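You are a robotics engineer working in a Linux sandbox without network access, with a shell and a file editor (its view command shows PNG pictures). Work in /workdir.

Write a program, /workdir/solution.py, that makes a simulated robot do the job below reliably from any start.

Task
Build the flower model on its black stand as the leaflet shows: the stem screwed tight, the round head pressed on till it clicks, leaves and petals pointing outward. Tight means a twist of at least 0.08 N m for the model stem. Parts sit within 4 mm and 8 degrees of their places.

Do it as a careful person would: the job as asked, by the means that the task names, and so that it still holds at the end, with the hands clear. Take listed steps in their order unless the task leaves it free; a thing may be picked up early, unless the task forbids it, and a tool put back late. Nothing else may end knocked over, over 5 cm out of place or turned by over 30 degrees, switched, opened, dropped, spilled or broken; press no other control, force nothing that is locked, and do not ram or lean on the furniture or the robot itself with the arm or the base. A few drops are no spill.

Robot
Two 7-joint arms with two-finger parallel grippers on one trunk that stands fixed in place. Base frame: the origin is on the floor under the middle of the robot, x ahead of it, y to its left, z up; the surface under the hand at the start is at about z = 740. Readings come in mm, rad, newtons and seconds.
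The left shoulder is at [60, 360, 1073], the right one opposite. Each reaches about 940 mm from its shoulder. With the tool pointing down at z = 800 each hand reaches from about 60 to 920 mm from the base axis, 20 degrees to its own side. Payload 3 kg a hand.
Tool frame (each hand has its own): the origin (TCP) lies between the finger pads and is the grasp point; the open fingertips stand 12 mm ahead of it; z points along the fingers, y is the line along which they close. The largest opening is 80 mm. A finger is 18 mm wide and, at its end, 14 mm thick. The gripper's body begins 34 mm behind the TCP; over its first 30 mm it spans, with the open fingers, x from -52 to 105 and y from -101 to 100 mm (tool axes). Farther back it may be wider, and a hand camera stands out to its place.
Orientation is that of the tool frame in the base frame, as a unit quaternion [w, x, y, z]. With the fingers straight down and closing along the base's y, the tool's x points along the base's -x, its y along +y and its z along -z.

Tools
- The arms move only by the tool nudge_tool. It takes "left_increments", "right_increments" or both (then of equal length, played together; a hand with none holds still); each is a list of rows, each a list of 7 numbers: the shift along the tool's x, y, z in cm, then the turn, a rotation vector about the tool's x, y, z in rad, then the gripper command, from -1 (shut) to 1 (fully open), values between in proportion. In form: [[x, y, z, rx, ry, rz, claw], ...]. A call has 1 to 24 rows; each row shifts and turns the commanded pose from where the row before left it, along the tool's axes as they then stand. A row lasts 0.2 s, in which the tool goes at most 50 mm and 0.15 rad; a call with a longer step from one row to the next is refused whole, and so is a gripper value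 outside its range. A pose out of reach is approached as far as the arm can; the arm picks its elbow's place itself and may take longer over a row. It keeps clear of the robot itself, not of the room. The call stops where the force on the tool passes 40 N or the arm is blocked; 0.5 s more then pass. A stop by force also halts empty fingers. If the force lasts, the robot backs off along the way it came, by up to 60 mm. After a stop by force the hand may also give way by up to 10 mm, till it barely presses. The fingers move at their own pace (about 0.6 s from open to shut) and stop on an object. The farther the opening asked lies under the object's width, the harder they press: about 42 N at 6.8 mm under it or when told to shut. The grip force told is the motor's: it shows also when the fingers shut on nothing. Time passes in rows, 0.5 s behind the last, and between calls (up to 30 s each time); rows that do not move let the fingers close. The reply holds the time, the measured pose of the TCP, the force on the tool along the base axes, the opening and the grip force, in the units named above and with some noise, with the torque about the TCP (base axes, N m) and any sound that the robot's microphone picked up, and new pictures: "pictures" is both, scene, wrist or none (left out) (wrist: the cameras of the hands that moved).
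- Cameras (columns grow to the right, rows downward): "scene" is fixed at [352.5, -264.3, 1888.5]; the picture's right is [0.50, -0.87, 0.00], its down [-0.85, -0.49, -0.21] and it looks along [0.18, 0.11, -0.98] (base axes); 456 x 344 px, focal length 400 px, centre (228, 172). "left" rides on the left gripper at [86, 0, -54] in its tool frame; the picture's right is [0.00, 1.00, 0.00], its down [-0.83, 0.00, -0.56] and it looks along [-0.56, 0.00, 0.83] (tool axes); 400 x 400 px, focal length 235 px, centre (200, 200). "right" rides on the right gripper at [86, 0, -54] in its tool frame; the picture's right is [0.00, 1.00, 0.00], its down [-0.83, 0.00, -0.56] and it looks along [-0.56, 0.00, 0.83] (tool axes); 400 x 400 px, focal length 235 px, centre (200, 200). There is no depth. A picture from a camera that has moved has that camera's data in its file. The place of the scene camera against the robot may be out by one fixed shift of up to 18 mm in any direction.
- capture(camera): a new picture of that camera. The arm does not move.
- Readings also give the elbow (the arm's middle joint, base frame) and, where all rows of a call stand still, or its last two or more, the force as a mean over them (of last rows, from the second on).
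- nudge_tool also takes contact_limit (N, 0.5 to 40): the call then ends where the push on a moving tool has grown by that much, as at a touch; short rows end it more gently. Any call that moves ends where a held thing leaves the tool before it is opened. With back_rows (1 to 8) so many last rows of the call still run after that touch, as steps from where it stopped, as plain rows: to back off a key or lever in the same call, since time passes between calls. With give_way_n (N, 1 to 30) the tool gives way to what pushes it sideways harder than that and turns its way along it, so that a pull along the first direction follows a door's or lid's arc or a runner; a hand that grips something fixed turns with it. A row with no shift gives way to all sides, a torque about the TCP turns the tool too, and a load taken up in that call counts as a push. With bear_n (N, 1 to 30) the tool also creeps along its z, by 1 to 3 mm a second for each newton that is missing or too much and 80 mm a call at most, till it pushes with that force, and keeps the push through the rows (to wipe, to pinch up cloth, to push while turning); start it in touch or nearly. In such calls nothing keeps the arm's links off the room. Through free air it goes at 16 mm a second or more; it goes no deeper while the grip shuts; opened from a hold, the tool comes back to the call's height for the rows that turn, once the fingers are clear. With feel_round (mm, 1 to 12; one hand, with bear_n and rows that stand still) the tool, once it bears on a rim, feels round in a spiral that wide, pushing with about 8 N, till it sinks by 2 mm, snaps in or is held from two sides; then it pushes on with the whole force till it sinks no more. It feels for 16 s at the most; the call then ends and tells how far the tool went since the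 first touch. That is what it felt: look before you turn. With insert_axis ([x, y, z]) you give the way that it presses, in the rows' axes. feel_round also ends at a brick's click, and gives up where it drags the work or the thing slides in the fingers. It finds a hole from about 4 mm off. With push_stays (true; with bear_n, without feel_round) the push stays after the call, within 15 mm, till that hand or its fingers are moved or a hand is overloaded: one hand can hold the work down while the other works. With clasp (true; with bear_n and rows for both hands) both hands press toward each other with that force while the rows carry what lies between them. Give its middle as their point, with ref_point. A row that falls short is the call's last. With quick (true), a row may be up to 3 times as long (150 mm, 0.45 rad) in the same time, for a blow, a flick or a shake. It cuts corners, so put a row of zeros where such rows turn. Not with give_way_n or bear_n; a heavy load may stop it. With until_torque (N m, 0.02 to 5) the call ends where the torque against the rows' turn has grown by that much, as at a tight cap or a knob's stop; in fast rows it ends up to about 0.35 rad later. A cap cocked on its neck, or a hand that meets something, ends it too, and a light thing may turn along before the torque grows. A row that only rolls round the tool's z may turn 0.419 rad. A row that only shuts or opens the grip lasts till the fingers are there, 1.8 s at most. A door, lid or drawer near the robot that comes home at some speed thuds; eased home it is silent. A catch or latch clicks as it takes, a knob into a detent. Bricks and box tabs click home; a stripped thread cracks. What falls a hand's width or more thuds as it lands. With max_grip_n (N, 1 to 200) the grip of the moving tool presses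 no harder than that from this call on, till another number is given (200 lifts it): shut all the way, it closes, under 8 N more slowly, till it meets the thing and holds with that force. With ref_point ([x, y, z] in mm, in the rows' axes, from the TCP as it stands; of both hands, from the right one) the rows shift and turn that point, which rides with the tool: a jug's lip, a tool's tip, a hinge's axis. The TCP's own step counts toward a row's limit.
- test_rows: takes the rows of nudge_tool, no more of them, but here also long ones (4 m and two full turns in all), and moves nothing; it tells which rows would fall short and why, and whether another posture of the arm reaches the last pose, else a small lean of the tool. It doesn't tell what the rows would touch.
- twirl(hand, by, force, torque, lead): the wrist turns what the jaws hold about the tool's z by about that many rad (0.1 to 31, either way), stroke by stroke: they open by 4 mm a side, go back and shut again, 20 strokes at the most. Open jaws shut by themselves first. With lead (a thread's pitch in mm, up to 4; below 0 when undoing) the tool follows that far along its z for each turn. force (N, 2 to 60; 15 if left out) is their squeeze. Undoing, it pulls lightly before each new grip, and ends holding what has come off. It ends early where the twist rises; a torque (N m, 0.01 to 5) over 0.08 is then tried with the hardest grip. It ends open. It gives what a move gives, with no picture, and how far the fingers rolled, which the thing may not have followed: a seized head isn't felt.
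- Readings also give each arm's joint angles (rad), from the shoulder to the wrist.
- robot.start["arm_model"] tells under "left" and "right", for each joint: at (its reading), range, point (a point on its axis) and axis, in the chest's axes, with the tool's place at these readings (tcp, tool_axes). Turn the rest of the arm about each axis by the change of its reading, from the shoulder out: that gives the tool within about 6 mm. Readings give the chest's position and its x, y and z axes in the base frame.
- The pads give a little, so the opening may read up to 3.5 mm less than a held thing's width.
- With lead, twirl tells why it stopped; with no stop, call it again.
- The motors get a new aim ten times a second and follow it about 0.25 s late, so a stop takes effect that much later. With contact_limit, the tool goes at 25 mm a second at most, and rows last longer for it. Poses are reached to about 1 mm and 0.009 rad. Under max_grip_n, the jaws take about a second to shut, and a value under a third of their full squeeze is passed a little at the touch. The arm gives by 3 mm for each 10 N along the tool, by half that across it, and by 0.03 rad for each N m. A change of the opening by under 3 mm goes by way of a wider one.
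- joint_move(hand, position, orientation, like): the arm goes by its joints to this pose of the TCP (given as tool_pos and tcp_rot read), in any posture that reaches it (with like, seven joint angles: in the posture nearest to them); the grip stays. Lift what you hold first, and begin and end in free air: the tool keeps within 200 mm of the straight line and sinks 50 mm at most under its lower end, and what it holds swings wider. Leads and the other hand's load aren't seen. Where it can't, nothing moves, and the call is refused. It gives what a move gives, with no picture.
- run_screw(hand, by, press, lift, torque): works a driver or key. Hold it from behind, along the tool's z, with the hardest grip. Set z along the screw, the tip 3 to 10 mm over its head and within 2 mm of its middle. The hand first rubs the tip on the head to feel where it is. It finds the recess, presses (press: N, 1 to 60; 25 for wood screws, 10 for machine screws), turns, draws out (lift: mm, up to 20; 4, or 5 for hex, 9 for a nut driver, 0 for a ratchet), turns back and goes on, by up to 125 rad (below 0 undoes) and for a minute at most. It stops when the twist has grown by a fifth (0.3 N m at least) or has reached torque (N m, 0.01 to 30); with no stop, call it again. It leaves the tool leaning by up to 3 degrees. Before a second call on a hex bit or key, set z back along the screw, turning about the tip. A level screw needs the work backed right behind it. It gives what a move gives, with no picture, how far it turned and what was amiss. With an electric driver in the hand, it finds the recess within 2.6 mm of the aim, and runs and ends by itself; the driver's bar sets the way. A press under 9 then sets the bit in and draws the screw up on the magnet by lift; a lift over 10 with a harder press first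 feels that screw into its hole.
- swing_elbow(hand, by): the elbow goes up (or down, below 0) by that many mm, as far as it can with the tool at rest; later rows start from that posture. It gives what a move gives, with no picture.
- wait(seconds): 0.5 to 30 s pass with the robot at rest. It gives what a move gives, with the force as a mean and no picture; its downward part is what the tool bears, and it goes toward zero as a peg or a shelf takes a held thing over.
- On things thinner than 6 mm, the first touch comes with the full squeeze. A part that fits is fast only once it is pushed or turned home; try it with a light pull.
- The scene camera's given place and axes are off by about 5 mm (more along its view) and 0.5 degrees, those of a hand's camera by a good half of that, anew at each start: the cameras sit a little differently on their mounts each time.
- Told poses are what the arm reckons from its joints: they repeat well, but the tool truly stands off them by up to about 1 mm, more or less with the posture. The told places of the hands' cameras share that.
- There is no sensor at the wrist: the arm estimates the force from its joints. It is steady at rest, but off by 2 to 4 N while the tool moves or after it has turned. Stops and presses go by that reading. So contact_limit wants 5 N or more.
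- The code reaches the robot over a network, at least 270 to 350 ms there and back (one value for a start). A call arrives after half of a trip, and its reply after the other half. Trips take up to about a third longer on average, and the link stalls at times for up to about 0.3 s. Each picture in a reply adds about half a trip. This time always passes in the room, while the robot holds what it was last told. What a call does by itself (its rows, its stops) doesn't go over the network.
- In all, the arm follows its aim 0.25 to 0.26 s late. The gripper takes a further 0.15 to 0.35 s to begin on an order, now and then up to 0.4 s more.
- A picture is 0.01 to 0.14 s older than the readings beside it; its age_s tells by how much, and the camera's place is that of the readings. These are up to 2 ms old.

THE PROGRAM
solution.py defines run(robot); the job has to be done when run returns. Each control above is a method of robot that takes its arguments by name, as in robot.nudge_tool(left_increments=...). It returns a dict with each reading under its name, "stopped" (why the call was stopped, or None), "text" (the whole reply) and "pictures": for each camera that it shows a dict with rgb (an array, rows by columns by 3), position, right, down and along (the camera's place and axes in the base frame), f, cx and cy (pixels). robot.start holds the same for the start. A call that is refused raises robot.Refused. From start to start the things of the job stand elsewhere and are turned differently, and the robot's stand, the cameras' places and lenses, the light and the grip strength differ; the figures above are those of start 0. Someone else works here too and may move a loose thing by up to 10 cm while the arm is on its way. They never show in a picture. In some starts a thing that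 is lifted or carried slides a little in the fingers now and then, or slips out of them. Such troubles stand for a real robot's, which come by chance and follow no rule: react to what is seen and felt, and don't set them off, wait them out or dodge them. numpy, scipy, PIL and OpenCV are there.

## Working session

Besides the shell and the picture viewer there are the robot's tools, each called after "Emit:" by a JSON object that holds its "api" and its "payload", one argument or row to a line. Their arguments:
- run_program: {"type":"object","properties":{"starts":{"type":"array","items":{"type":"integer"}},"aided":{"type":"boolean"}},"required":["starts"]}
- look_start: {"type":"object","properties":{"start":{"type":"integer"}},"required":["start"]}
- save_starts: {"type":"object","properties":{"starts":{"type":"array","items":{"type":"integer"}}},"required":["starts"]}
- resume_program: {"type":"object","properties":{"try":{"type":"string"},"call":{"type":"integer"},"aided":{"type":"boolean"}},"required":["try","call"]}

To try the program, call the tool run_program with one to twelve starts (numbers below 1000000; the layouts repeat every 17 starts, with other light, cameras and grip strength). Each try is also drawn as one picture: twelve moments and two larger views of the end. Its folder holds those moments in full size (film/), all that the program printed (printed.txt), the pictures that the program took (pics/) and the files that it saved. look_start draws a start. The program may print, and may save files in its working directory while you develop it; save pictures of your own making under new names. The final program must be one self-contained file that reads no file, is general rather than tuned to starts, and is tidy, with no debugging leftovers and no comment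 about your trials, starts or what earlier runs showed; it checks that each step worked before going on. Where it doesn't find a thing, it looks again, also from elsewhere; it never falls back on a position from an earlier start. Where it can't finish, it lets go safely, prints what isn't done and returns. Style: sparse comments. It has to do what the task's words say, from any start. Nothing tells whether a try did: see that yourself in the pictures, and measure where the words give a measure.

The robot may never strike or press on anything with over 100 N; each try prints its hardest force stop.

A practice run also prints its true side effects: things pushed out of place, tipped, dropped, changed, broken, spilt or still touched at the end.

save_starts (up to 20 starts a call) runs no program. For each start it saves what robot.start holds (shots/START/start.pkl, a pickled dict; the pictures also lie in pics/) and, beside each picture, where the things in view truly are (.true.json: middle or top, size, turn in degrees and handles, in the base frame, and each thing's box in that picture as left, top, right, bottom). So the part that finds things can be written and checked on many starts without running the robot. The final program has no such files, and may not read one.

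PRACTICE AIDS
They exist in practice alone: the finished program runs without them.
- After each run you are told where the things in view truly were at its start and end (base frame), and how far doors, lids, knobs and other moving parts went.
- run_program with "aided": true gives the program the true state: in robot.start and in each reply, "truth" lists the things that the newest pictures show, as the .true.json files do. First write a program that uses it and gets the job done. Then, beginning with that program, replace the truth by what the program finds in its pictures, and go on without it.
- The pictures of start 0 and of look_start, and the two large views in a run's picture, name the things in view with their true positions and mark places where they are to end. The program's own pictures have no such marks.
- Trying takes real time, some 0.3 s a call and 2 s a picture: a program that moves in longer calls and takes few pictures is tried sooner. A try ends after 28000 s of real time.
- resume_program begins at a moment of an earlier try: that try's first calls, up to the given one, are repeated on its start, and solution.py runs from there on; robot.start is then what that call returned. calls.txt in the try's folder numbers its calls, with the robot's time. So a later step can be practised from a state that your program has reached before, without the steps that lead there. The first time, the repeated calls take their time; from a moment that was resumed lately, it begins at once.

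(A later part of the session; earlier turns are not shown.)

```bash
cd /workdir && cat src/i_build.py | head -420
```

```text
# ---------------------------------------------------------------- building

STEPS = [  # in the leaflet's order: the part, what it goes on, its seats there
    ("leaf", "stand", LEAF_SLOTS),
    ("stem", "stand", [shift(z=22)]),
    ("sepal", "stem", [shift(z=78) @ rz(FIFTH / 2)]),
    ("head", "stem", [shift(z=127)]),
    ("pod", "head", [shift()]),
    ("petal", "head", PETAL_SLOTS),
    ("stamen", "head", STAMEN_HOLES),
    ("stigma", "pod", [shift(z=40)]),
]
THREAD, PITCH = 4.5, 1.5
REACH = 783
TRIES = 12


def above_table(tool, opening):
    return shift(z=max(TABLE + 0.7 - carry(tool, hand_corners(opening))[:, 2].min(), 0)) @ tool


class Builder(Surveyor):
    """Carries out the steps, checks each, and starts one over when it goes wrong."""

    def check_grip(self, part):
        if not -1.5 < part.grip.width - self.widths[part.hand] < (3 if part.kind in BLADED else 3.7):
            raise Trouble(f"the {part.hand} hand does not hold the {part.kind} as it should")

    def grasp(self, hand, kind, grip):
        self.jaws(hand, 0)
        part = Body(kind, inv(grip.T), hand=hand)
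        part.grip = grip
        self.check_grip(part)
        self.held[hand] = part

    def let_go(self, hand, spare, back):
        self.jaws(hand, min(max(self.held.pop(hand).grip.width, self.widths[hand]) + spare, 80))
        self.line(hand, self.tools[hand] @ shift(z=-back), step=15)
        self.jaws(hand, 80)

    def locate(self, stop, views):
        """Looks at the part that a stop is for and gives the stop's pose as it now has to be."""
        part, hold = stop.what, inv(stop.place) @ stop.T
        views.append(self.view(stop.hand))
        was = part.T  # dev
        fit({part: spread(2, 2, hold)}, views, self.things(), (9, 5, 3, 2), 0.1)
        found, shown = coloured(part, views[-1], self.things() + views[-1].hands())
        good, seen = part.tally.get(views[-1], (0, 0))
        note(self, "look", found, shown, good, seen, untwist(inv(was @ hold) @ part.T @ hold) * [1, 1, 1, 57, 57, 57])
        if found < 0.2 * shown or good < 0.4 * seen or not within(part.T @ hold, stop.T, 10, 12):
            raise Trouble(f"the {part.kind} is not where it was")
        return part.T @ hold

    def take(self, stop):
        hand, part, views = stop.hand, stop.what, []
        part.T = stop.place
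        self.go(hand, stop.q)
        for back in (20, 0):
            T = above_table(self.locate(stop, views), stop.opening)
            self.openings[hand] = stop.opening
            self.move(hand, T @ shift(z=-back), step=10, contact_limit=14)
        self.jaws(hand, 0, 8)
        self.move(hand, shift(z=6) @ T, step=3)
        self.grasp(hand, part.kind, stop.grip)
        self.loose.remove(part)
        for way_out in stop.path[2:]:
            self.move(hand, way_out @ inv(stop.T) @ T, step=10)
        self.check_grip(self.held[hand])

    def drag(self, stop):
        hand, slide = stop.hand, stop.path[2] @ inv(stop.T)
        self.jaws(hand, 0)
        self.go(hand, stop.q)
        T = self.locate(stop, [])
        self.move(hand, T @ shift(z=-8), step=10, contact_limit=14)
        self.line(hand, shift(z=-3) @ T, step=1.5, contact_limit=7)
        self.line(hand, slide @ self.aims[hand], step=6, rest=2)
        self.move(hand, self.aims[hand] @ shift(z=-HOVER), step=10)
        self.jaws(hand, 80)
        stop.what.T = slide @ stop.what.T
        self.resurvey()

    def find_in_hand(self, part, views):
        """Fits a held part to the views, also if it has slid or swung down between the pads."""
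        tool = self.tools[part.hand]
        hanging = shift(z=3.5) @ ry(np.arctan2(-tool[2, 0], -tool[2, 2]))

        def slipped(turns, sideways, down):
            bodies = [Body(part.kind, hanging @ shift(x, 0, z) @ ry(turn) @ inv(part.grip.T @ hanging), hand=part.hand)
                      for turn, x, z in [(0, 0, 0), *grid(turns, sideways, down)]]
            heights = [carry(tool, body.middle())[2] for body in bodies]
            return [body for body, height in zip(bodies, heights) if height < heights[0] + 5][1:]

        def refined(body, move, turn, reach):
            for view in views:
                view.held = [body]
            fit({body: spread(move, turn, inv(body.T) @ hanging)}, views, self.things(), (reach, 4, 3, 2),
                [0 if view.hand == part.hand else 1.5 for view in views])
            return body

        def likelihood(body):
            length, angle = apart(inv(body.T), part.grip.T)
            return body.match * body.seen / (body.seen + 15) - 0.002 * length - 0.1 * angle

        best = refined(*slipped([0], [0], [0]), *GRIP_PLAY, 6)
        slid = max([refined(body, [0.8, 0.5, 5], [0.7, 4, 1.5], 9) for body in slipped([0], [0], [2, 6, 10])], key=likelihood)
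        note(self, "slid", best.match, slid.match, untwist(slid.T @ part.grip.T) * [1, 1, 1, 57, 57, 57])
        change = slid.T @ part.grip.T
        if slid.match > best.match - 0.02 and (tool[2, :3] @ change[:3, 3] < -2.2 or norm(rotvec(change)) > 8 * DEG):
            best = slid
        if best.match < 0.75:
            starts = slipped(np.arange(-9, 10) / 5, [0, -6, 6], [0, 5, 10, 16, -4])
            starts = sorted(starts, key=lambda body: sum(coloured(body, view)[0] for view in views))[-6:]
            starts += slipped(np.arange(-6, 7) / 4, [0], [0, 7]) + slipped([0], [0, -5, 5], [-4, 3, 11, 15])
            other = max([refined(body, [3, 1, 3], [1.5, 8, 3], 9) for body in starts], key=likelihood)
            if likelihood(refined(other, [2, 0.5, 2], [1, 5, 2], 7)) > max(likelihood(best) + 0.1, 0.42):
                best = other
        for view in views:
            view.held = [part]
        note(self, "in hand", best.match, best.seen, untwist(best.T @ part.grip.T) * [1, 1, 1, 57, 57, 57])
        part.match = best.match
        if best.match > 0.5:
            part.T = best.T
            if not within(inv(part.T), part.grip.T, 2.5, 8):
                part.grip = part.grip._replace(T=inv(part.T))
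                note(self, "SLID")

    def set_down(self, stop):
        """Lowers the held part till it is on the table or touches something, and lets go."""
        hand, part = stop.hand, self.held[stop.hand]
        self.go(hand, stop.q)
        self.find_in_hand(part, [self.view(hand)])
        T = stop.place @ inv(part.T)
        if not within(T, stop.T, 25, 15):
            raise Trouble(f"the {part.kind} has shifted in the fingers")
        T = above_table(T, stop.opening)
        self.move(hand, shift(z=90) @ T)
        with suppress(Trouble):
            self.move(hand, shift(z=12) @ T, step=10, contact_limit=12)
            self.line(hand, T, step=3, contact_limit=9)
        self.loose.append(Body(part.kind, stop.place))
        self.let_go(hand, 10, HOVER)
        fit({self.loose[-1]: spread(4, 5)}, [self.view(hand)], self.things(), (12, 8, 5, 3, 2), 0)
        note(self, "laid", self.loose[-1].match)
        if self.loose[-1].match < 0.45:
            raise Trouble(f"the {part.kind} did not stay where it was put")

    def hand_over(self, given, taken):
        giver, taker = given.hand, taken.hand
        part, hold = self.held[giver], inv(taken.place) @ taken.T
        self.go(giver, given.q)
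        if not self.travel(taker, taken.q):
            raise Trouble(f"the {taker} arm finds no way to the other hand")
        views = [self.view(giver)]
        for back in (20, 0):
            views.append(self.view(taker))
            self.find_in_hand(part, views)
            fit({part: spread(2, 2, inv(part.T))}, views, self.things(), (6, 3, 2), [1.5, 0.1, 0.1][:len(views)])
            T = part.at(self.tools) @ hold
            note(self, "pass look", part.match, part.seen, untwist(part.T @ given.grip.T) * [1, 1, 1, 57, 57, 57])
            if part.match < 0.45 or hands_gap(inv(self.tools[giver]) @ T, given.grip.width, taken.grip.width) < 0:
                raise Trouble(f"the {part.kind} has shifted in the fingers")
            self.openings[taker] = taken.opening
            self.move(taker, T @ shift(z=-back), step=10, contact_limit=14)
        self.jaws(taker, 0, 8)
        self.grasp(taker, part.kind, taken.grip)
        self.let_go(giver, 10, HOVER)
        self.check_grip(self.held[taker])

    def watch(self, stop):
        """Puts the free hand where its camera sees the seat from another side."""
        hand, free, (base, seat) = stop.hand, OTHER[stop.hand], stop.what
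        part, room, middle = self.held[hand], self.room(), (base.T @ seat)[:3, 3] + 10 * UP
        T = shift(z=ENTRY[part.kind] + 4) @ stop.T
        ray = unit(middle - (T @ CAMERA)[:3, 3])
        path = [self.arms[hand].follow([P], room, self.joints[hand]) for P in stop.path[1:]]
        limbs = [self.limb(hand)] + [self.limb(hand, found[0][0]) for found in path if found]

        def worth(q):
            limb = self.limb(free, q)
            if min(room.hand_gap(limb[0], 80), room.link_gap(limb[1]) + 10, *[arm_gap(limb, l) - 10 for l in limbs]) < 25:
                return -1
            view = View(self.robot.start["pictures"][free], self.lenses[free], {hand: T, free: limb[0]}, self.widths, free)
            drawn = {body: Drawn(body, view) for body in [part] + self.built + view.hands()}
            shown = []
            for body in (part, base):
                uv = drawn[body].outline(view, [d for b, d in drawn.items() if b is not body], 3)[2]
                shown.append(np.tanh(np.exp(-norm(uv - view.project(middle)) / 40).sum() / 15))
            crossing = np.cross(ray, unit(middle - view.camera()[:3, 3]))
            return norm(crossing * [0.5, 0.5, 1.3]) * np.sqrt(np.prod(shown))

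        options = [(1.2 * worth(self.joints[free]), self.joints[free])]
        for heading, dip, far in grid(np.radians(range(-150, 151, 30)), np.radians([20, 30, 42]), [230, 290, 360]):
            eye = middle - far * (rz(heading) @ ry(dip))[:3, 0]
            found = self.arms[free].follow([sight(eye, heading, dip + 4 * DEG)], room)
            if found:
                options.append((worth(found[0][0]) - 0.08 * found[1], found[0][0]))
        for value, q in sorted(options, key=FIRST)[:-4:-1]:
            note(self, "watch", value, options[0][0])
            if value > -0.5 and self.travel(free, q):
                return
        self.park(free)

    def measure(self, hand):
        """Finds the held part and the model with both cameras."""
        part, views = self.held[hand], [self.view(hand), self.view(OTHER[hand])]
        self.check_grip(part)
        self.find_in_hand(part, views)
        if not self.gauge(views, [0, 1.5]):
            self.find_model(views)
            raise Trouble("the stand is not where it was")
        note(self, "measure", [np.ravel(list(b.tally.values())).tolist() for b in [part] + [b for b in self.built if b.kind in CORE]], "grip", untwist(part.T @ part.grip.T) * [1, 1, 1, 57, 57, 57])
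        if part.match < 0.45:
            raise Trouble(f"the {part.kind} is not seen in the fingers")

    def push_home(self, hand, height):
        """Presses the held part into its seat, feeling for the way in; height tells how far it is above it."""
        kind = self.held[hand].kind
        self.press(hand, 5 if kind == "stem" else 7)
        note(self, "pressed", height())
        if height() > ENTRY[kind] - 4:
            self.press(hand, 8, feel_round=3)
            note(self, "felt", height(), brief(self.reply))
        if kind == "head":
            for force in (12, 18, 25):
                if self.reply.get("heard") or height() > 8:
                    break
                self.press(hand, force)
                note(self, "pressed", force, height(), brief(self.reply))
            return height() < (3 if self.reply.get("heard") else 1.2)
        home = THREAD * (kind == "stem")
        if home + 2.2 < height() < ENTRY[kind] - 2:
            self.press(hand, 14)
            note(self, "pressed hard", height())
        return height() < home + 3.8

    def tighten(self, hand):
        """Turns the stem till the twist shows it tight."""
        for by, torque in ((25, 0.16), (12, 0.15), (12, 0.12), (12, 0.1)):
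            self.call("twirl", hand=hand, by=by, force=25, torque=torque, lead=PITCH)
            self.aims[hand] = self.tools[hand]
            note(self, "twirl", brief(self.reply))
            if "torque asked" in (self.reply["stopped"] or ""):
                return True
        return False

    def distance(self, T):
        return min(norm((T[:3, 3] - arm.shoulder)[:2]) for arm in self.arms.values())

    def draw_near(self, hand):
        """Slides the stand a little nearer by the stem if the petals' slots would be out of reach."""
        stand, room = self.built[0].T, Room(self.fixtures + self.loose, self.wall)
        steps = [step for step in circle(38, 0) if self.distance(pose(step) @ stand) < self.distance(stand) - 12
                 and all(room.body_gap(b.mesh, pose(t * step) @ b.T) > 6 for b in self.built for t in (0.5, 1))]
        if steps and self.distance(stand) > REACH:
            slide = pose(min(steps, key=lambda step: self.distance(pose(step) @ stand)))
            self.jaws(hand, 0)
            for change, step in ((shift(z=6), 1.5), (slide, 4), (shift(z=-6), 1.5)):
                self.line(hand, change @ self.aims[hand], step=step, rest=2)
            self.place_model(slide @ stand)
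            self.tight = self.tighten(hand)

    def screw(self, hand):
        """Screws the stem on, held from straight above."""
        stem, grip = self.held[hand].at(self.tools), grips("stem")[0]
        if not within(stem @ grip.T, self.tools[hand], 2.5, 3):
            self.line(hand, self.tools[hand])
            self.jaws(hand, grip.width + 8)
            self.move(hand, stem @ grip.T, step=3, contact_limit=10)
            self.grasp(hand, "stem", grip)
            self.press(hand, 5)
        self.tight = self.tighten(hand)
        if self.tight:
            self.draw_near(hand)

    def mount(self, stop):
        hand, part, (base, seat) = stop.hand, self.held[stop.hand], stop.what
        spun, entry = inv(base.T) @ stop.place, ENTRY[part.kind]

        def aim(above):
            return base.T @ spun @ shift(z=above) @ inv(part.T)

        def height():
            return (inv(base.T @ spun) @ part.at(self.tools))[2, 3]

        def line_up(above):
            self.measure(hand)
            note(self, "off", untwist(inv(base.T @ spun) @ part.at(self.tools)) * [1, 1, 1, 57, 57, 57], "gap", self.room().hand_gap(aim(0), self.widths[hand]))
            if not within(aim(0), stop.T, 15, 15) or self.room().hand_gap(aim(0), self.widths[hand]) < -1.5:
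                raise Trouble(f"the {part.kind} has shifted in the fingers")
            self.move(hand, aim(max(height(), above)))
            self.move(hand, aim(above), step=10, contact_limit=12)

        self.go(hand, stop.q)
        self.watch(stop)
        line_up(entry + 5)
        for _ in range(3):
            line_up(entry + 2)
            note(self, "lined", untwist(inv(base.T @ spun) @ part.at(self.tools)) * [1, 1, 1, 57, 57, 57])
            self.line(hand, aim(0), step=3, contact_limit=7)
            note(self, "down", untwist(inv(base.T @ spun) @ part.at(self.tools)) * [1, 1, 1, 57, 57, 57])
            if self.push_home(hand, height):
                self.measure(hand)
                if height() < 4 + THREAD * (part.kind == "stem"):
                    break
            self.line(hand, self.tools[hand])
            self.move(hand, shift(z=max(entry + 5 - height(), 4)) @ self.tools[hand], step=4, contact_limit=14)
            self.aims[hand] = self.tools[hand]
        else:
            raise Trouble(f"the {part.kind} does not go in")
        if part.kind == "stem":
            self.screw(hand)
        else:
            self.line(hand, self.tools[hand])
        placed = Body(part.kind, base.T @ seat @ ry(3 * DEG * (part.kind in BLADED)))
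        placed.base, placed.seat = base, seat
        self.built.append(placed)
        self.let_go(hand, 7, 45)
        views = [self.view(hand), self.view(OTHER[hand])]
        if not self.gauge(views, [0, 1.5], [placed] * (part.kind not in CORE)) or not self.seated(placed, views, 3.5, 8):
            raise Trouble(f"the {part.kind} does not sit right")

    def get_clear(self):
        """Backs both hands off after a trouble; a part that is still in the fingers stays there."""
        self.call("wait", seconds=1)
        for hand in sorted(HANDS, key=lambda h: h in self.held):
            if self.widths[hand] < 1.5:
                self.held.pop(hand, None)
            part, hemmed_in = self.held.get(hand), self.gap(hand, self.joints[hand], self.room()) < 20
            if part:
                if hemmed_in:
                    self.line(hand, self.tools[hand])
                    self.line(hand, shift(z=50) @ self.tools[hand], step=10, contact_limit=14)
                self.find_in_hand(part, [self.view(hand)])
                final = part.grip.final and abs(self.widths[hand] - part.grip.width) < 1.5 and part.match > 0.4
                part.grip = Grip(inv(part.T), part.grip.width if final else self.widths[hand], part.grip.cost + 3, final)
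            elif self.openings[hand] < 80:
                self.jaws(hand, max(self.openings[hand], self.widths[hand] + 7 * (not self.openings[hand])))
                self.line(hand, self.tools[hand] @ shift(z=-HOVER * hemmed_in), step=15)
                self.jaws(hand, 80)

    def open_steps(self):
        steps = [(kind, on, [s for s in seats if not any(b.seat is s for b in self.built)]) for kind, on, seats in STEPS]
        return [step for step in steps if step[2]]

    def model_before(self, kind):
        """The model's parts as they will stand when the last part of a kind is fetched."""
        bodies = self.built[:1]
        for step, on, seats in STEPS:
            if step != kind or len(seats) > 1:
                bodies += [Body(step, base.T @ seat) for base in bodies if base.kind == on for seat in seats]
            if step == kind:
                return bodies[1:]

    def clear_away(self, part):
        """Stops that take a part to a bare place where the growing model leaves it in reach."""
        planner = Planner(self, [part], self.things() + self.model_before(part.kind))
        planner.takes = Planner(self, [part]).takes
        return planner.ridding()

    def taking_cost(self, part, bodies):
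        return min(map(FIRST, Planner(self, [part], bodies, 0).takes), default=np.inf)

    def making_room(self, part, fitting):
        """Stops that move a loose part if it lies on the model or could not be taken once the model has grown."""
        far = norm((part.middle() - self.built[0].T[:3, 3])[:2])
        if far > 330:
            return None
        now, later = [self.taking_cost(part, self.things() + more) for more in ([], self.model_before(part.kind))]
        if now == np.inf:
            return self.taking_cost(part, self.fixtures + self.built) == np.inf and Planner(self, [part]).dragging()
        if far < 60 or part.middle()[2] > TABLE + 85 or later > now + 5:
            return fitting(part) or self.clear_away(part)
        return None

    def urgency(self, part):
        """How hard it would be to take a part last, when only an upright grip fits between its neighbours."""
        planner = Planner(self, [part], self.things() + self.model_before(part.kind))
        return min([stop.cost + 12 * lean_of(stop.grip.T) ** 2 for stop in planner.takes] + [7])

    def proposals(self):
        """Plans for the next move, the most wanted first: make room, fit a part, or get a part free."""
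        kind, on, seats = self.open_steps()[0]
        base = next(body for body in self.built if body.kind == on)
        seats = sorted(seats, key=lambda seat: -self.distance(base.T @ seat))

        def fitting(part):
            return part.kind == kind and Planner(self, [part]).plan(base, seats[0])

        for part in self.held.values():
            yield fitting(part) or self.clear_away(part)
            return
        parts = [part for part in self.loose if part.kind == kind]
        if not parts:
            raise Trouble(f"no {kind} was found")
        for part in self.loose if len(self.tried) < 6 else []:
            yield self.making_room(part, fitting)
        patience = [7 - self.urgency(part) for part in parts if len(parts) > 1 and on == "head"]
        planner = Planner(self, parts, patience=patience)
        for seat in seats:
            yield planner.plan(base, seat)
        for other in self.loose:
            if [other] != parts and min(norm(other.middle() - body.middle()) for body in parts + [base]) < 200:
                freed = Planner(self, *[[b for b in bodies if b is not other] for bodies in (parts, self.things())], 0)
                yield freed.takes and freed.puts(base, seats[0]) and self.clear_away(other)
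        for part in parts:
            yield self.clear_away(part) or Planner(self, [part]).dragging(anywhere=True)

    def advance(self):
        """Fits the next part or lays one better."""
        stops = next(filter(None, self.proposals()), None)
        if not stops:
            raise Trouble(f"the hands find no way to fit the {self.open_steps()[0][0]}")
        note(self, "PLAN", (stops[0].what or self.held[stops[0].hand]).kind, [(s.hand, round(float(s.cost), 1), round(lean_of(s.T) / DEG)) for s in stops], "" if stops[-1].what else "LAY")
        self.tried += stops
        if len(stops) == 1:
            return self.drag(*stops)
        first, *passing, last = stops
        if not self.held:
            self.take(first)
```

```bash
cd /workdir && sed -n 420,480p src/i_build.py && cat src/f_robot.py src/h_survey.py
```

```text
            self.take(first)
        if passing:
            self.hand_over(*passing)
        if last.what:
            self.mount(last)
        else:
            self.set_down(last)
            self.tried.pop()

    def empty_hands(self):
        for part in list(self.held.values()):
            stops = Planner(self, [part]).ridding()
            if not stops:
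                raise Trouble(f"there is no place to set the {part.kind} down")
            self.set_down(stops[-1])

    def build(self):
        """Works till the model is whole and has been looked over, or one step has failed too often."""
        tries, most, troubled = 0, 0, False
        while tries < TRIES:
            tries += 1
            try:
                if troubled:
                    self.get_clear()
                if not self.built:
                    self.survey()
                elif troubled:
                    self.resurvey()
                troubled = False
                if self.open_steps():
                    self.advance()
                if not self.open_steps():
                    self.inspect()
                    if not self.open_steps():
                        return
                    raise Trouble("a part has come out of its seat")
            except (Trouble, self.robot.Refused) as trouble:
                print("Trouble:", trouble)
                note(self, "TROUBLE", trouble)
                troubled = True
            if len(self.built) > most:
                tries, most, self.tried = 0, len(self.built), []

    def finish(self):
        """Lets go of what is still held, takes the hands clear and tells what is not done."""
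        for step in (self.get_clear, self.empty_hands, *[lambda h=hand: self.go(h, self.home(h)) for hand in HANDS]):
            with suppress(Trouble, self.robot.Refused):
                step()
        undone = [f"{len(seats)} x {kind} not fitted" for kind, _, seats in self.open_steps()]
        undone += ["the stem is not screwed tight"] * (not self.tight)
        print("Not done: " + ", ".join(undone) if undone else "The flower model is built.")


# ---------------------------------------------------------------- driving the robot

class Trouble(Exception):
    """A step did not work; it may be tried again."""


class Driver:
    """Keeps the readings and what is known of the room, and moves the arms through it."""

    def __init__(self, robot):
        self.robot = robot
        self.arms = {h: Arm(h, robot.start) for h in HANDS}
        self.lenses = {h: Lens() for h in HANDS}
        self.tools, self.widths, self.joints = {}, {}, {}
        self.read(robot.start)
        self.aims, self.openings = dict(self.tools), dict(self.widths)
        self.fixtures, self.loose, self.built, self.held = [], [], [], {}
        self.tried, self.sweeps, self.tight = [], 0, False
        self.wall = self.arms["left"].shoulder[1] + 145

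    def read(self, reply):
        self.reply = reply
        for h in HANDS:
            R = Rotation.from_quat(np.roll(reply[h + "_tcp_rot"], -1)).as_matrix()
            self.tools[h] = pose(reply[h + "_tool_pos"], R)
            self.widths[h] = reply[h + "_gripper_width"]
            self.joints[h] = np.array(reply[h + "_joint angles"])

    def call(self, control, **arguments):
        self.read(getattr(self.robot, control)(**arguments))
        return not self.reply["stopped"]

    def view(self, hand):
        picture = self.robot.capture(camera=hand)["pictures"][hand]
        return View(picture, self.lenses[hand], self.tools, self.widths, hand, self.held.values())

    def line(self, hand, T, step=30.0, rest=0, **options):
        """Moves the tool straight to T; False if it was stopped or fell short."""
        start = self.aims[hand]
        length, angle = apart(start, T)
        n = max(int(np.ceil(max(length / step, angle / 0.12))), 1)
        marks = [blend(start, T, i / n) for i in range(n + 1)] + [T] * rest
        claw = float(np.clip(self.openings[hand] / 40 - 1, -1, 1))
        rows = [np.round(untwist(inv(a) @ b) / [10, 10, 10, 1, 1, 1], 6).tolist() + [claw]
                for a, b in zip(marks, marks[1:])]
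        arrived = all(self.call("nudge_tool", **{hand + "_increments": rows[i:i + 24]}, **options)
                      for i in range(0, len(rows), 24)) and within(T, self.tools[hand], 4, 2)
        self.aims[hand] = T if arrived else self.tools[hand]
        return arrived

    def move(self, hand, T, **options):
        """Moves the tool straight to T; a touch counts only if it is felt again."""
        for _ in range(2):
            if self.line(hand, T, **options):
                return
            if "as much as was asked" not in (self.reply["stopped"] or ""):
                break
        raise Trouble(f"the {hand} hand did not arrive: {self.reply['stopped'] or 'out of reach'}")

    def jaws(self, hand, opening, force=200):
        self.openings[hand] = opening
        self.line(hand, self.aims[hand], max_grip_n=force)

    def press(self, hand, force, **options):
        """Bears straight down; the arm gives, so its aim ends below the tool."""
        self.line(hand, self.aims[hand], rest=7, bear_n=force, insert_axis=(-self.tools[hand][2, :3]).tolist(), **options)
        self.aims[hand] = shift(z=-0.4 * force) @ self.tools[hand]

    def swing(self, hand, q, splits=2):
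        """Moves an arm by its joints, in shorter stages if the whole move is refused."""
        T = self.arms[hand].forward(q)[0]
        quaternion = np.roll(Rotation.from_matrix(T[:3, :3]).as_quat(), 1)
        try:
            arrived = self.call("joint_move", hand=hand, position=T[:3, 3].tolist(),
                                orientation=quaternion.tolist(), like=q.tolist())
        except self.robot.Refused as refusal:
            if not splits:
                raise Trouble(f"the {hand} arm cannot get there: {refusal}")
            self.swing(hand, (self.joints[hand] + q) / 2, splits - 1)
            return self.swing(hand, q, splits - 1)
        self.aims[hand] = T if within(T, self.tools[hand], 4, 2) else self.tools[hand]
        if not arrived:
            raise Trouble(f"the {hand} arm was stopped: {self.reply['stopped']}")

    def things(self):
        return self.fixtures + self.built + self.loose

    def room(self):
        return Room(self.things(), self.wall)

    def limb(self, hand, q=None):
        return *self.arms[hand].forward(self.joints[hand] if q is None else q), self.widths[hand]

    def gap(self, hand, q, room):
        """How far an arm in a posture, with what it holds, is from the room and the other arm."""
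        tool, balls, width = limb = self.limb(hand, q)
        gaps = [room.hand_gap(tool, width), room.link_gap(balls), arm_gap(limb, self.limb(OTHER[hand])) - 15]
        if hand in self.held:
            gaps.append(room.body_gap(self.held[hand].mesh, tool @ self.held[hand].T))
        return min(gaps)

    def home(self, hand, height=330):
        arm = self.arms[hand]
        return arm.follow([pose((340, arm.shoulder[1] - 40, TABLE + height)) @ DOWN], Room([], self.wall))[0][0]

    def route(self, hand, goal):
        """The shortest clear chain of postures to a goal; empty if there is none."""
        arm, room, ends = self.arms[hand], self.room(), (tuple(self.joints[hand]), tuple(goal))
        gap = lru_cache(None)(lambda q: self.gap(hand, np.array(q), room))
        tool = lru_cache(None)(lambda q: arm.forward(np.array(q))[0])
        if gap(ends[1]) < 0:
            return []

        def span(a, b):
            return apart(tool(a), tool(b))[0] + 120 * abs(np.subtract(a, b)).max()

        @lru_cache(None)
        def clear(a, b, margin):
            middle = tuple(np.add(a, b) / 2)
            if gap(middle) < min(margin, *[gap(end) - 2 + margin * span(middle, end) / 200 for end in ends]):
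                return False
            return span(a, b) < max(1.5 * gap(middle), 8) or clear(a, middle, margin) and clear(middle, b, margin)

        def exits(q):
            T, chains = tool(q), [[q]]
            for steps in ([(0, 0, 70)], [(-20, 0, 150)], [(-90, 0, 90)], [(-100, 0, 230)], [(0, 0, 270)],
                          [-90 * T[:3, 2]], [-90 * T[:3, 2], 170 * UP - 130 * T[:3, 2]]):
                found = arm.follow([pose(step) @ T for step in steps], room, q)
                chains += [[q, *map(tuple, found[0])]] if found else []
            return chains

        def length(way):
            # a blade may swing down in the fingers, so it is carried well over what stands about
            low = sum(max(TABLE + 210 - min(tool(a)[2, 3], tool(b)[2, 3]), 0) * norm((tool(a) - tool(b))[:2, 3])
                      for a, b in zip(way, way[1:]) if hand in self.held and self.held[hand].kind in BLADED)
            return norm(np.diff(way, axis=0)).sum() + 0.4 * len(way) + low / 1e4

        ways = [a + via + b[::-1] for a, b, via in product(*map(exits, ends), ([], [tuple(self.home(hand))]))]
        ways.sort(key=length)
        return next((way[1:] for margin in (22, 8) for way in ways
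                     if all(clear(a, b, margin) for a, b in zip(way, way[1:]))), [])

    def travel(self, hand, goal):
        """Takes an arm to a posture; False if there is no clear way."""
        if within(self.limb(hand, goal)[0], self.tools[hand], 3, 1.5) and norm(goal - self.joints[hand]) < 0.5:
            return True
        way = self.route(hand, goal)
        for q in way:
            self.swing(hand, np.array(q))
        return bool(way)

    def park(self, hand, height=330):
        return self.travel(hand, self.home(hand, height))

    def go(self, hand, goal):
        """Takes an arm to a posture; the other arm makes way if it must."""
        asides = [(hand, 600), (OTHER[hand], 600), (OTHER[hand], 330), (hand, 330), (OTHER[hand], 330)]
        while not self.travel(hand, goal):
            if not asides:
                raise Trouble(f"the {hand} arm finds no clear way")
            self.park(*asides.pop())


# ---------------------------------------------------------------- looking round

CORE = ("stand", "stem", "head")
PLAY = {"stand": (0.3, 0.05), "stem": (0.2, 0.1), "head": (0.3, [0.2, 0.2, 0.7]), "sepal": (0.3, 1), "pod": (0.3, 0.5)}
GRIP_PLAY = [1.2, 0.5, 1.2], [0.7, 2.5, 1.5]


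def misfit(part):
    """How far a fitted part is from its seat, in mm and rad."""
    T = inv(part.base.T @ part.seat) @ part.T
    mark = part.mesh.middle * (part.kind in ROUND)
    return norm(carry(T, mark) - mark), norm(rotvec(T)) if part.kind in BLADED else tilt_of(T)


class Surveyor(Driver):
    """Finds the things on the table and how the cameras sit on the hands."""

    def look(self, hand, T):
        """A view from a tool pose; none if the arm cannot get there."""
        room = self.room()
        found = self.arms[hand].follow([T], room)
        if found and found[1] < 2.5 and room.hand_gap(T, 80) > 25:
            with suppress(Trouble):
                self.go(hand, found[0][0])
                return [self.view(hand)]
        return []

    def sweep(self):
        """Views of the whole table, each time from other places."""
        views, (ahead, aside, rise) = [], ((0, 0, 0), (-50, -30, 30), (50, -60, 50))[self.sweeps % 3]
        self.sweeps += 1
        for hand, inner, outer in (("left", 30, 280), ("right", -210, -480)):
            for x, y, dip in ((420, inner, 74), (600, inner, 64), (510, (inner + outer) / 2, 70),
                              (600, outer, 64), (420, outer, 74)):
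                views += self.look(hand, sight((x + ahead, y + aside, TABLE + 330 + rise), 0, dip * DEG))
        return views

    def circle(self, hand, middle, headings, dip, far):
        """Views of a point from several sides."""
        views = []
        for heading in np.multiply(headings, DEG):
            along = (rz(heading) @ ry(dip * DEG))[:3, 0]
            views += self.look(hand, sight(middle - far * along, heading, dip * DEG))
        self.park(hand)
        return views

    def missing(self):
        return KIT - Counter(body.kind for body in [*self.built, *self.loose, *self.held.values()])

    def search(self, views):
        """Adds the missing parts that the views show: first the plain cases, then those that lean or lie on the model."""
        for poses, least, beneath in ((rests, 0.7, []), (leanings, 0.6, self.built), (leanings, 0.55, [])):
            if self.missing():
                self.loose += find_parts(views, self.things(), self.missing(), poses, least, beneath)

    def survey(self):
        """Finds everything afresh and calibrates the cameras on it."""
        views = [self.view(hand) for hand in HANDS] + self.sweep()
        for hand in HANDS:
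            self.lenses[hand].balance([v for v in views if v.hand == hand])
        self.fixtures = find_leaflet(views)
        self.built = find_slabs(views, ["stand"], self.fixtures)
        if not self.built or not self.fixtures and self.sweeps < 3:
            self.built = []
            raise Trouble("the stand or the leaflet was not found")
        self.wall = find_wall(views)
        self.fixtures += find_slabs(views, ["board", "rack"], self.fixtures)
        slabs = {b: FLAT for b in self.things() if b.kind in SLABS}
        fit(slabs, views, self.things(), (6, 4, 3), 0.3, self.lenses.values())
        self.search(views)
        note(self, "first")
        for hand in HANDS:
            handy = np.array([500, self.arms[hand].shoulder[1] / 2 - 80, TABLE])
            nearest = min((b.middle() for b in self.built + self.loose), key=lambda X: norm(X - handy))
            views += self.circle(hand, (handy + nearest) / 2, (-135, -75, 75, 135), 56, 240)
        free = slabs | {part: spread(4, 5) for part in self.loose}
        fit(free, views, self.things(), (6, 4, 2), 0.3, self.lenses.values())
        note(self, "calibrated", [b.kind for b in self.loose] if len(self.loose) != 17 else "")

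    def place_model(self, T):
        change = T @ inv(self.built[0].T)
        for body in self.built:
            body.T = change @ body.T

    def gauge(self, views, wobble, doubtful=()):
        """Fits the model, and a part in hand, to the views; False if the model is not where it was."""
        stand = self.built[0]
        self.place_model(pose((*stand.T[:2, 3], TABLE)) @ rz(yaw_of(stand.T)))
        before = [body.T for body in self.built]
        free = {b: spread(3, 4) if b in doubtful else spread(*PLAY.get(b.kind, (0.3, 2))) for b in self.built}
        free |= {part: spread(*GRIP_PLAY, inv(part.T)) / 2 for part in self.held.values() if len(views) == 2}
        fit(free, views, self.things(), (8, 5, 3, 2), wobble, joined=self.built)
        if sum((body.match - 0.55) * body.seen for body in self.built) > 0:
            return True
        for body, T in zip(self.built, before):
            body.T = T
        return False

    def find_model(self, views):
        """Looks for a stand that has been moved."""
        for stand in find_slabs(views, ["stand"], self.fixtures):
            self.place_model(min(stand.T, stand.T @ rz(np.pi), key=lambda T: apart(T, self.built[0].T)[1]))

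    def seated(self, part, views, mm, degrees):
        found, shown = sum(coloured(part, view, self.built + view.hands()) for view in views)
        length, angle = misfit(part)
        note(self, "seated", part.kind, found, shown, part.match, length, angle / DEG)
        return found > 0.3 * shown - 0.05 and (part.match > 0.4 or part.seen < 30) and length < mm and angle < degrees * DEG

    def find_turn(self, sepal, views):
        """Fits the sepal ring, which is free to turn on the stem."""
        start, tries = sepal.T, []
        for turn in np.arange(6) * FIFTH / 6:
            sepal.T = start @ rz(turn)
            fit({sepal: spread(2, [2, 2, 8])}, views, self.things(), (6, 3, 2), 1)
            tries.append((sepal.merit(), sepal.match, sepal.T))
        _, sepal.match, sepal.T = max(tries, key=FIRST)

    def inspect(self):
        """Looks the model over from several sides and writes off the parts that are not in their seats."""
        middle = self.built[0].T[:3, 3] + UP * max(body.T[2, 3] - TABLE for body in self.built) * 0.8
        views = [self.view(hand) for hand in HANDS]
        for hand, side in zip(HANDS, (-1, 1)):
            views += self.circle(hand, middle, (15 * side, 65 * side, 115 * side), 42, 290)
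        dropped_in = [body for body in self.built if body.kind not in CORE]
        if not self.gauge(views, 1.5, dropped_in):
            self.find_model(views)
            if not self.gauge(views, 1.5, dropped_in):
                raise Trouble("the stand was not found again")
        for part in self.built[1:]:
            if part.kind == "sepal" and part.match < 0.6:
                self.find_turn(part, views)
            if part.kind in ("stem", "sepal") and any(b.kind == "head" and b.match > 0.5 for b in self.built):
                continue
            if part.base not in self.built or not self.seated(part, views, 4.5, 10):
                self.built.remove(part)
                self.loose += [part] if part.match > 0.6 else []
        return views

    def resurvey(self):
        """Checks the model and finds the loose parts afresh."""
        views = self.inspect() + self.sweep()
        for body in [b for b in self.fixtures if b.kind in SLABS]:
            fit({body: FLAT}, views, self.things(), (4, 2))
        if any(b.kind in SLABS and b.match < 0.35 for b in self.fixtures):
            self.fixtures = [b for b in self.fixtures if b.kind not in SLABS]
            self.fixtures += find_slabs(views, ["board", "rack"], self.fixtures)
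        for part in self.loose:
            fit({part: spread(2, 3)}, [v for v in views if v.inside(v.project(part.middle()))], self.things(), (4, 2))
        self.loose = [part for part in self.loose if part.match > 0.7]
        self.search(views)
        note(self, "resurvey", [(b.kind, *b.middle().round().tolist(), round(tilt_of(b.T) / DEG), round(float(b.match), 2)) for b in self.loose[-3:]])
```

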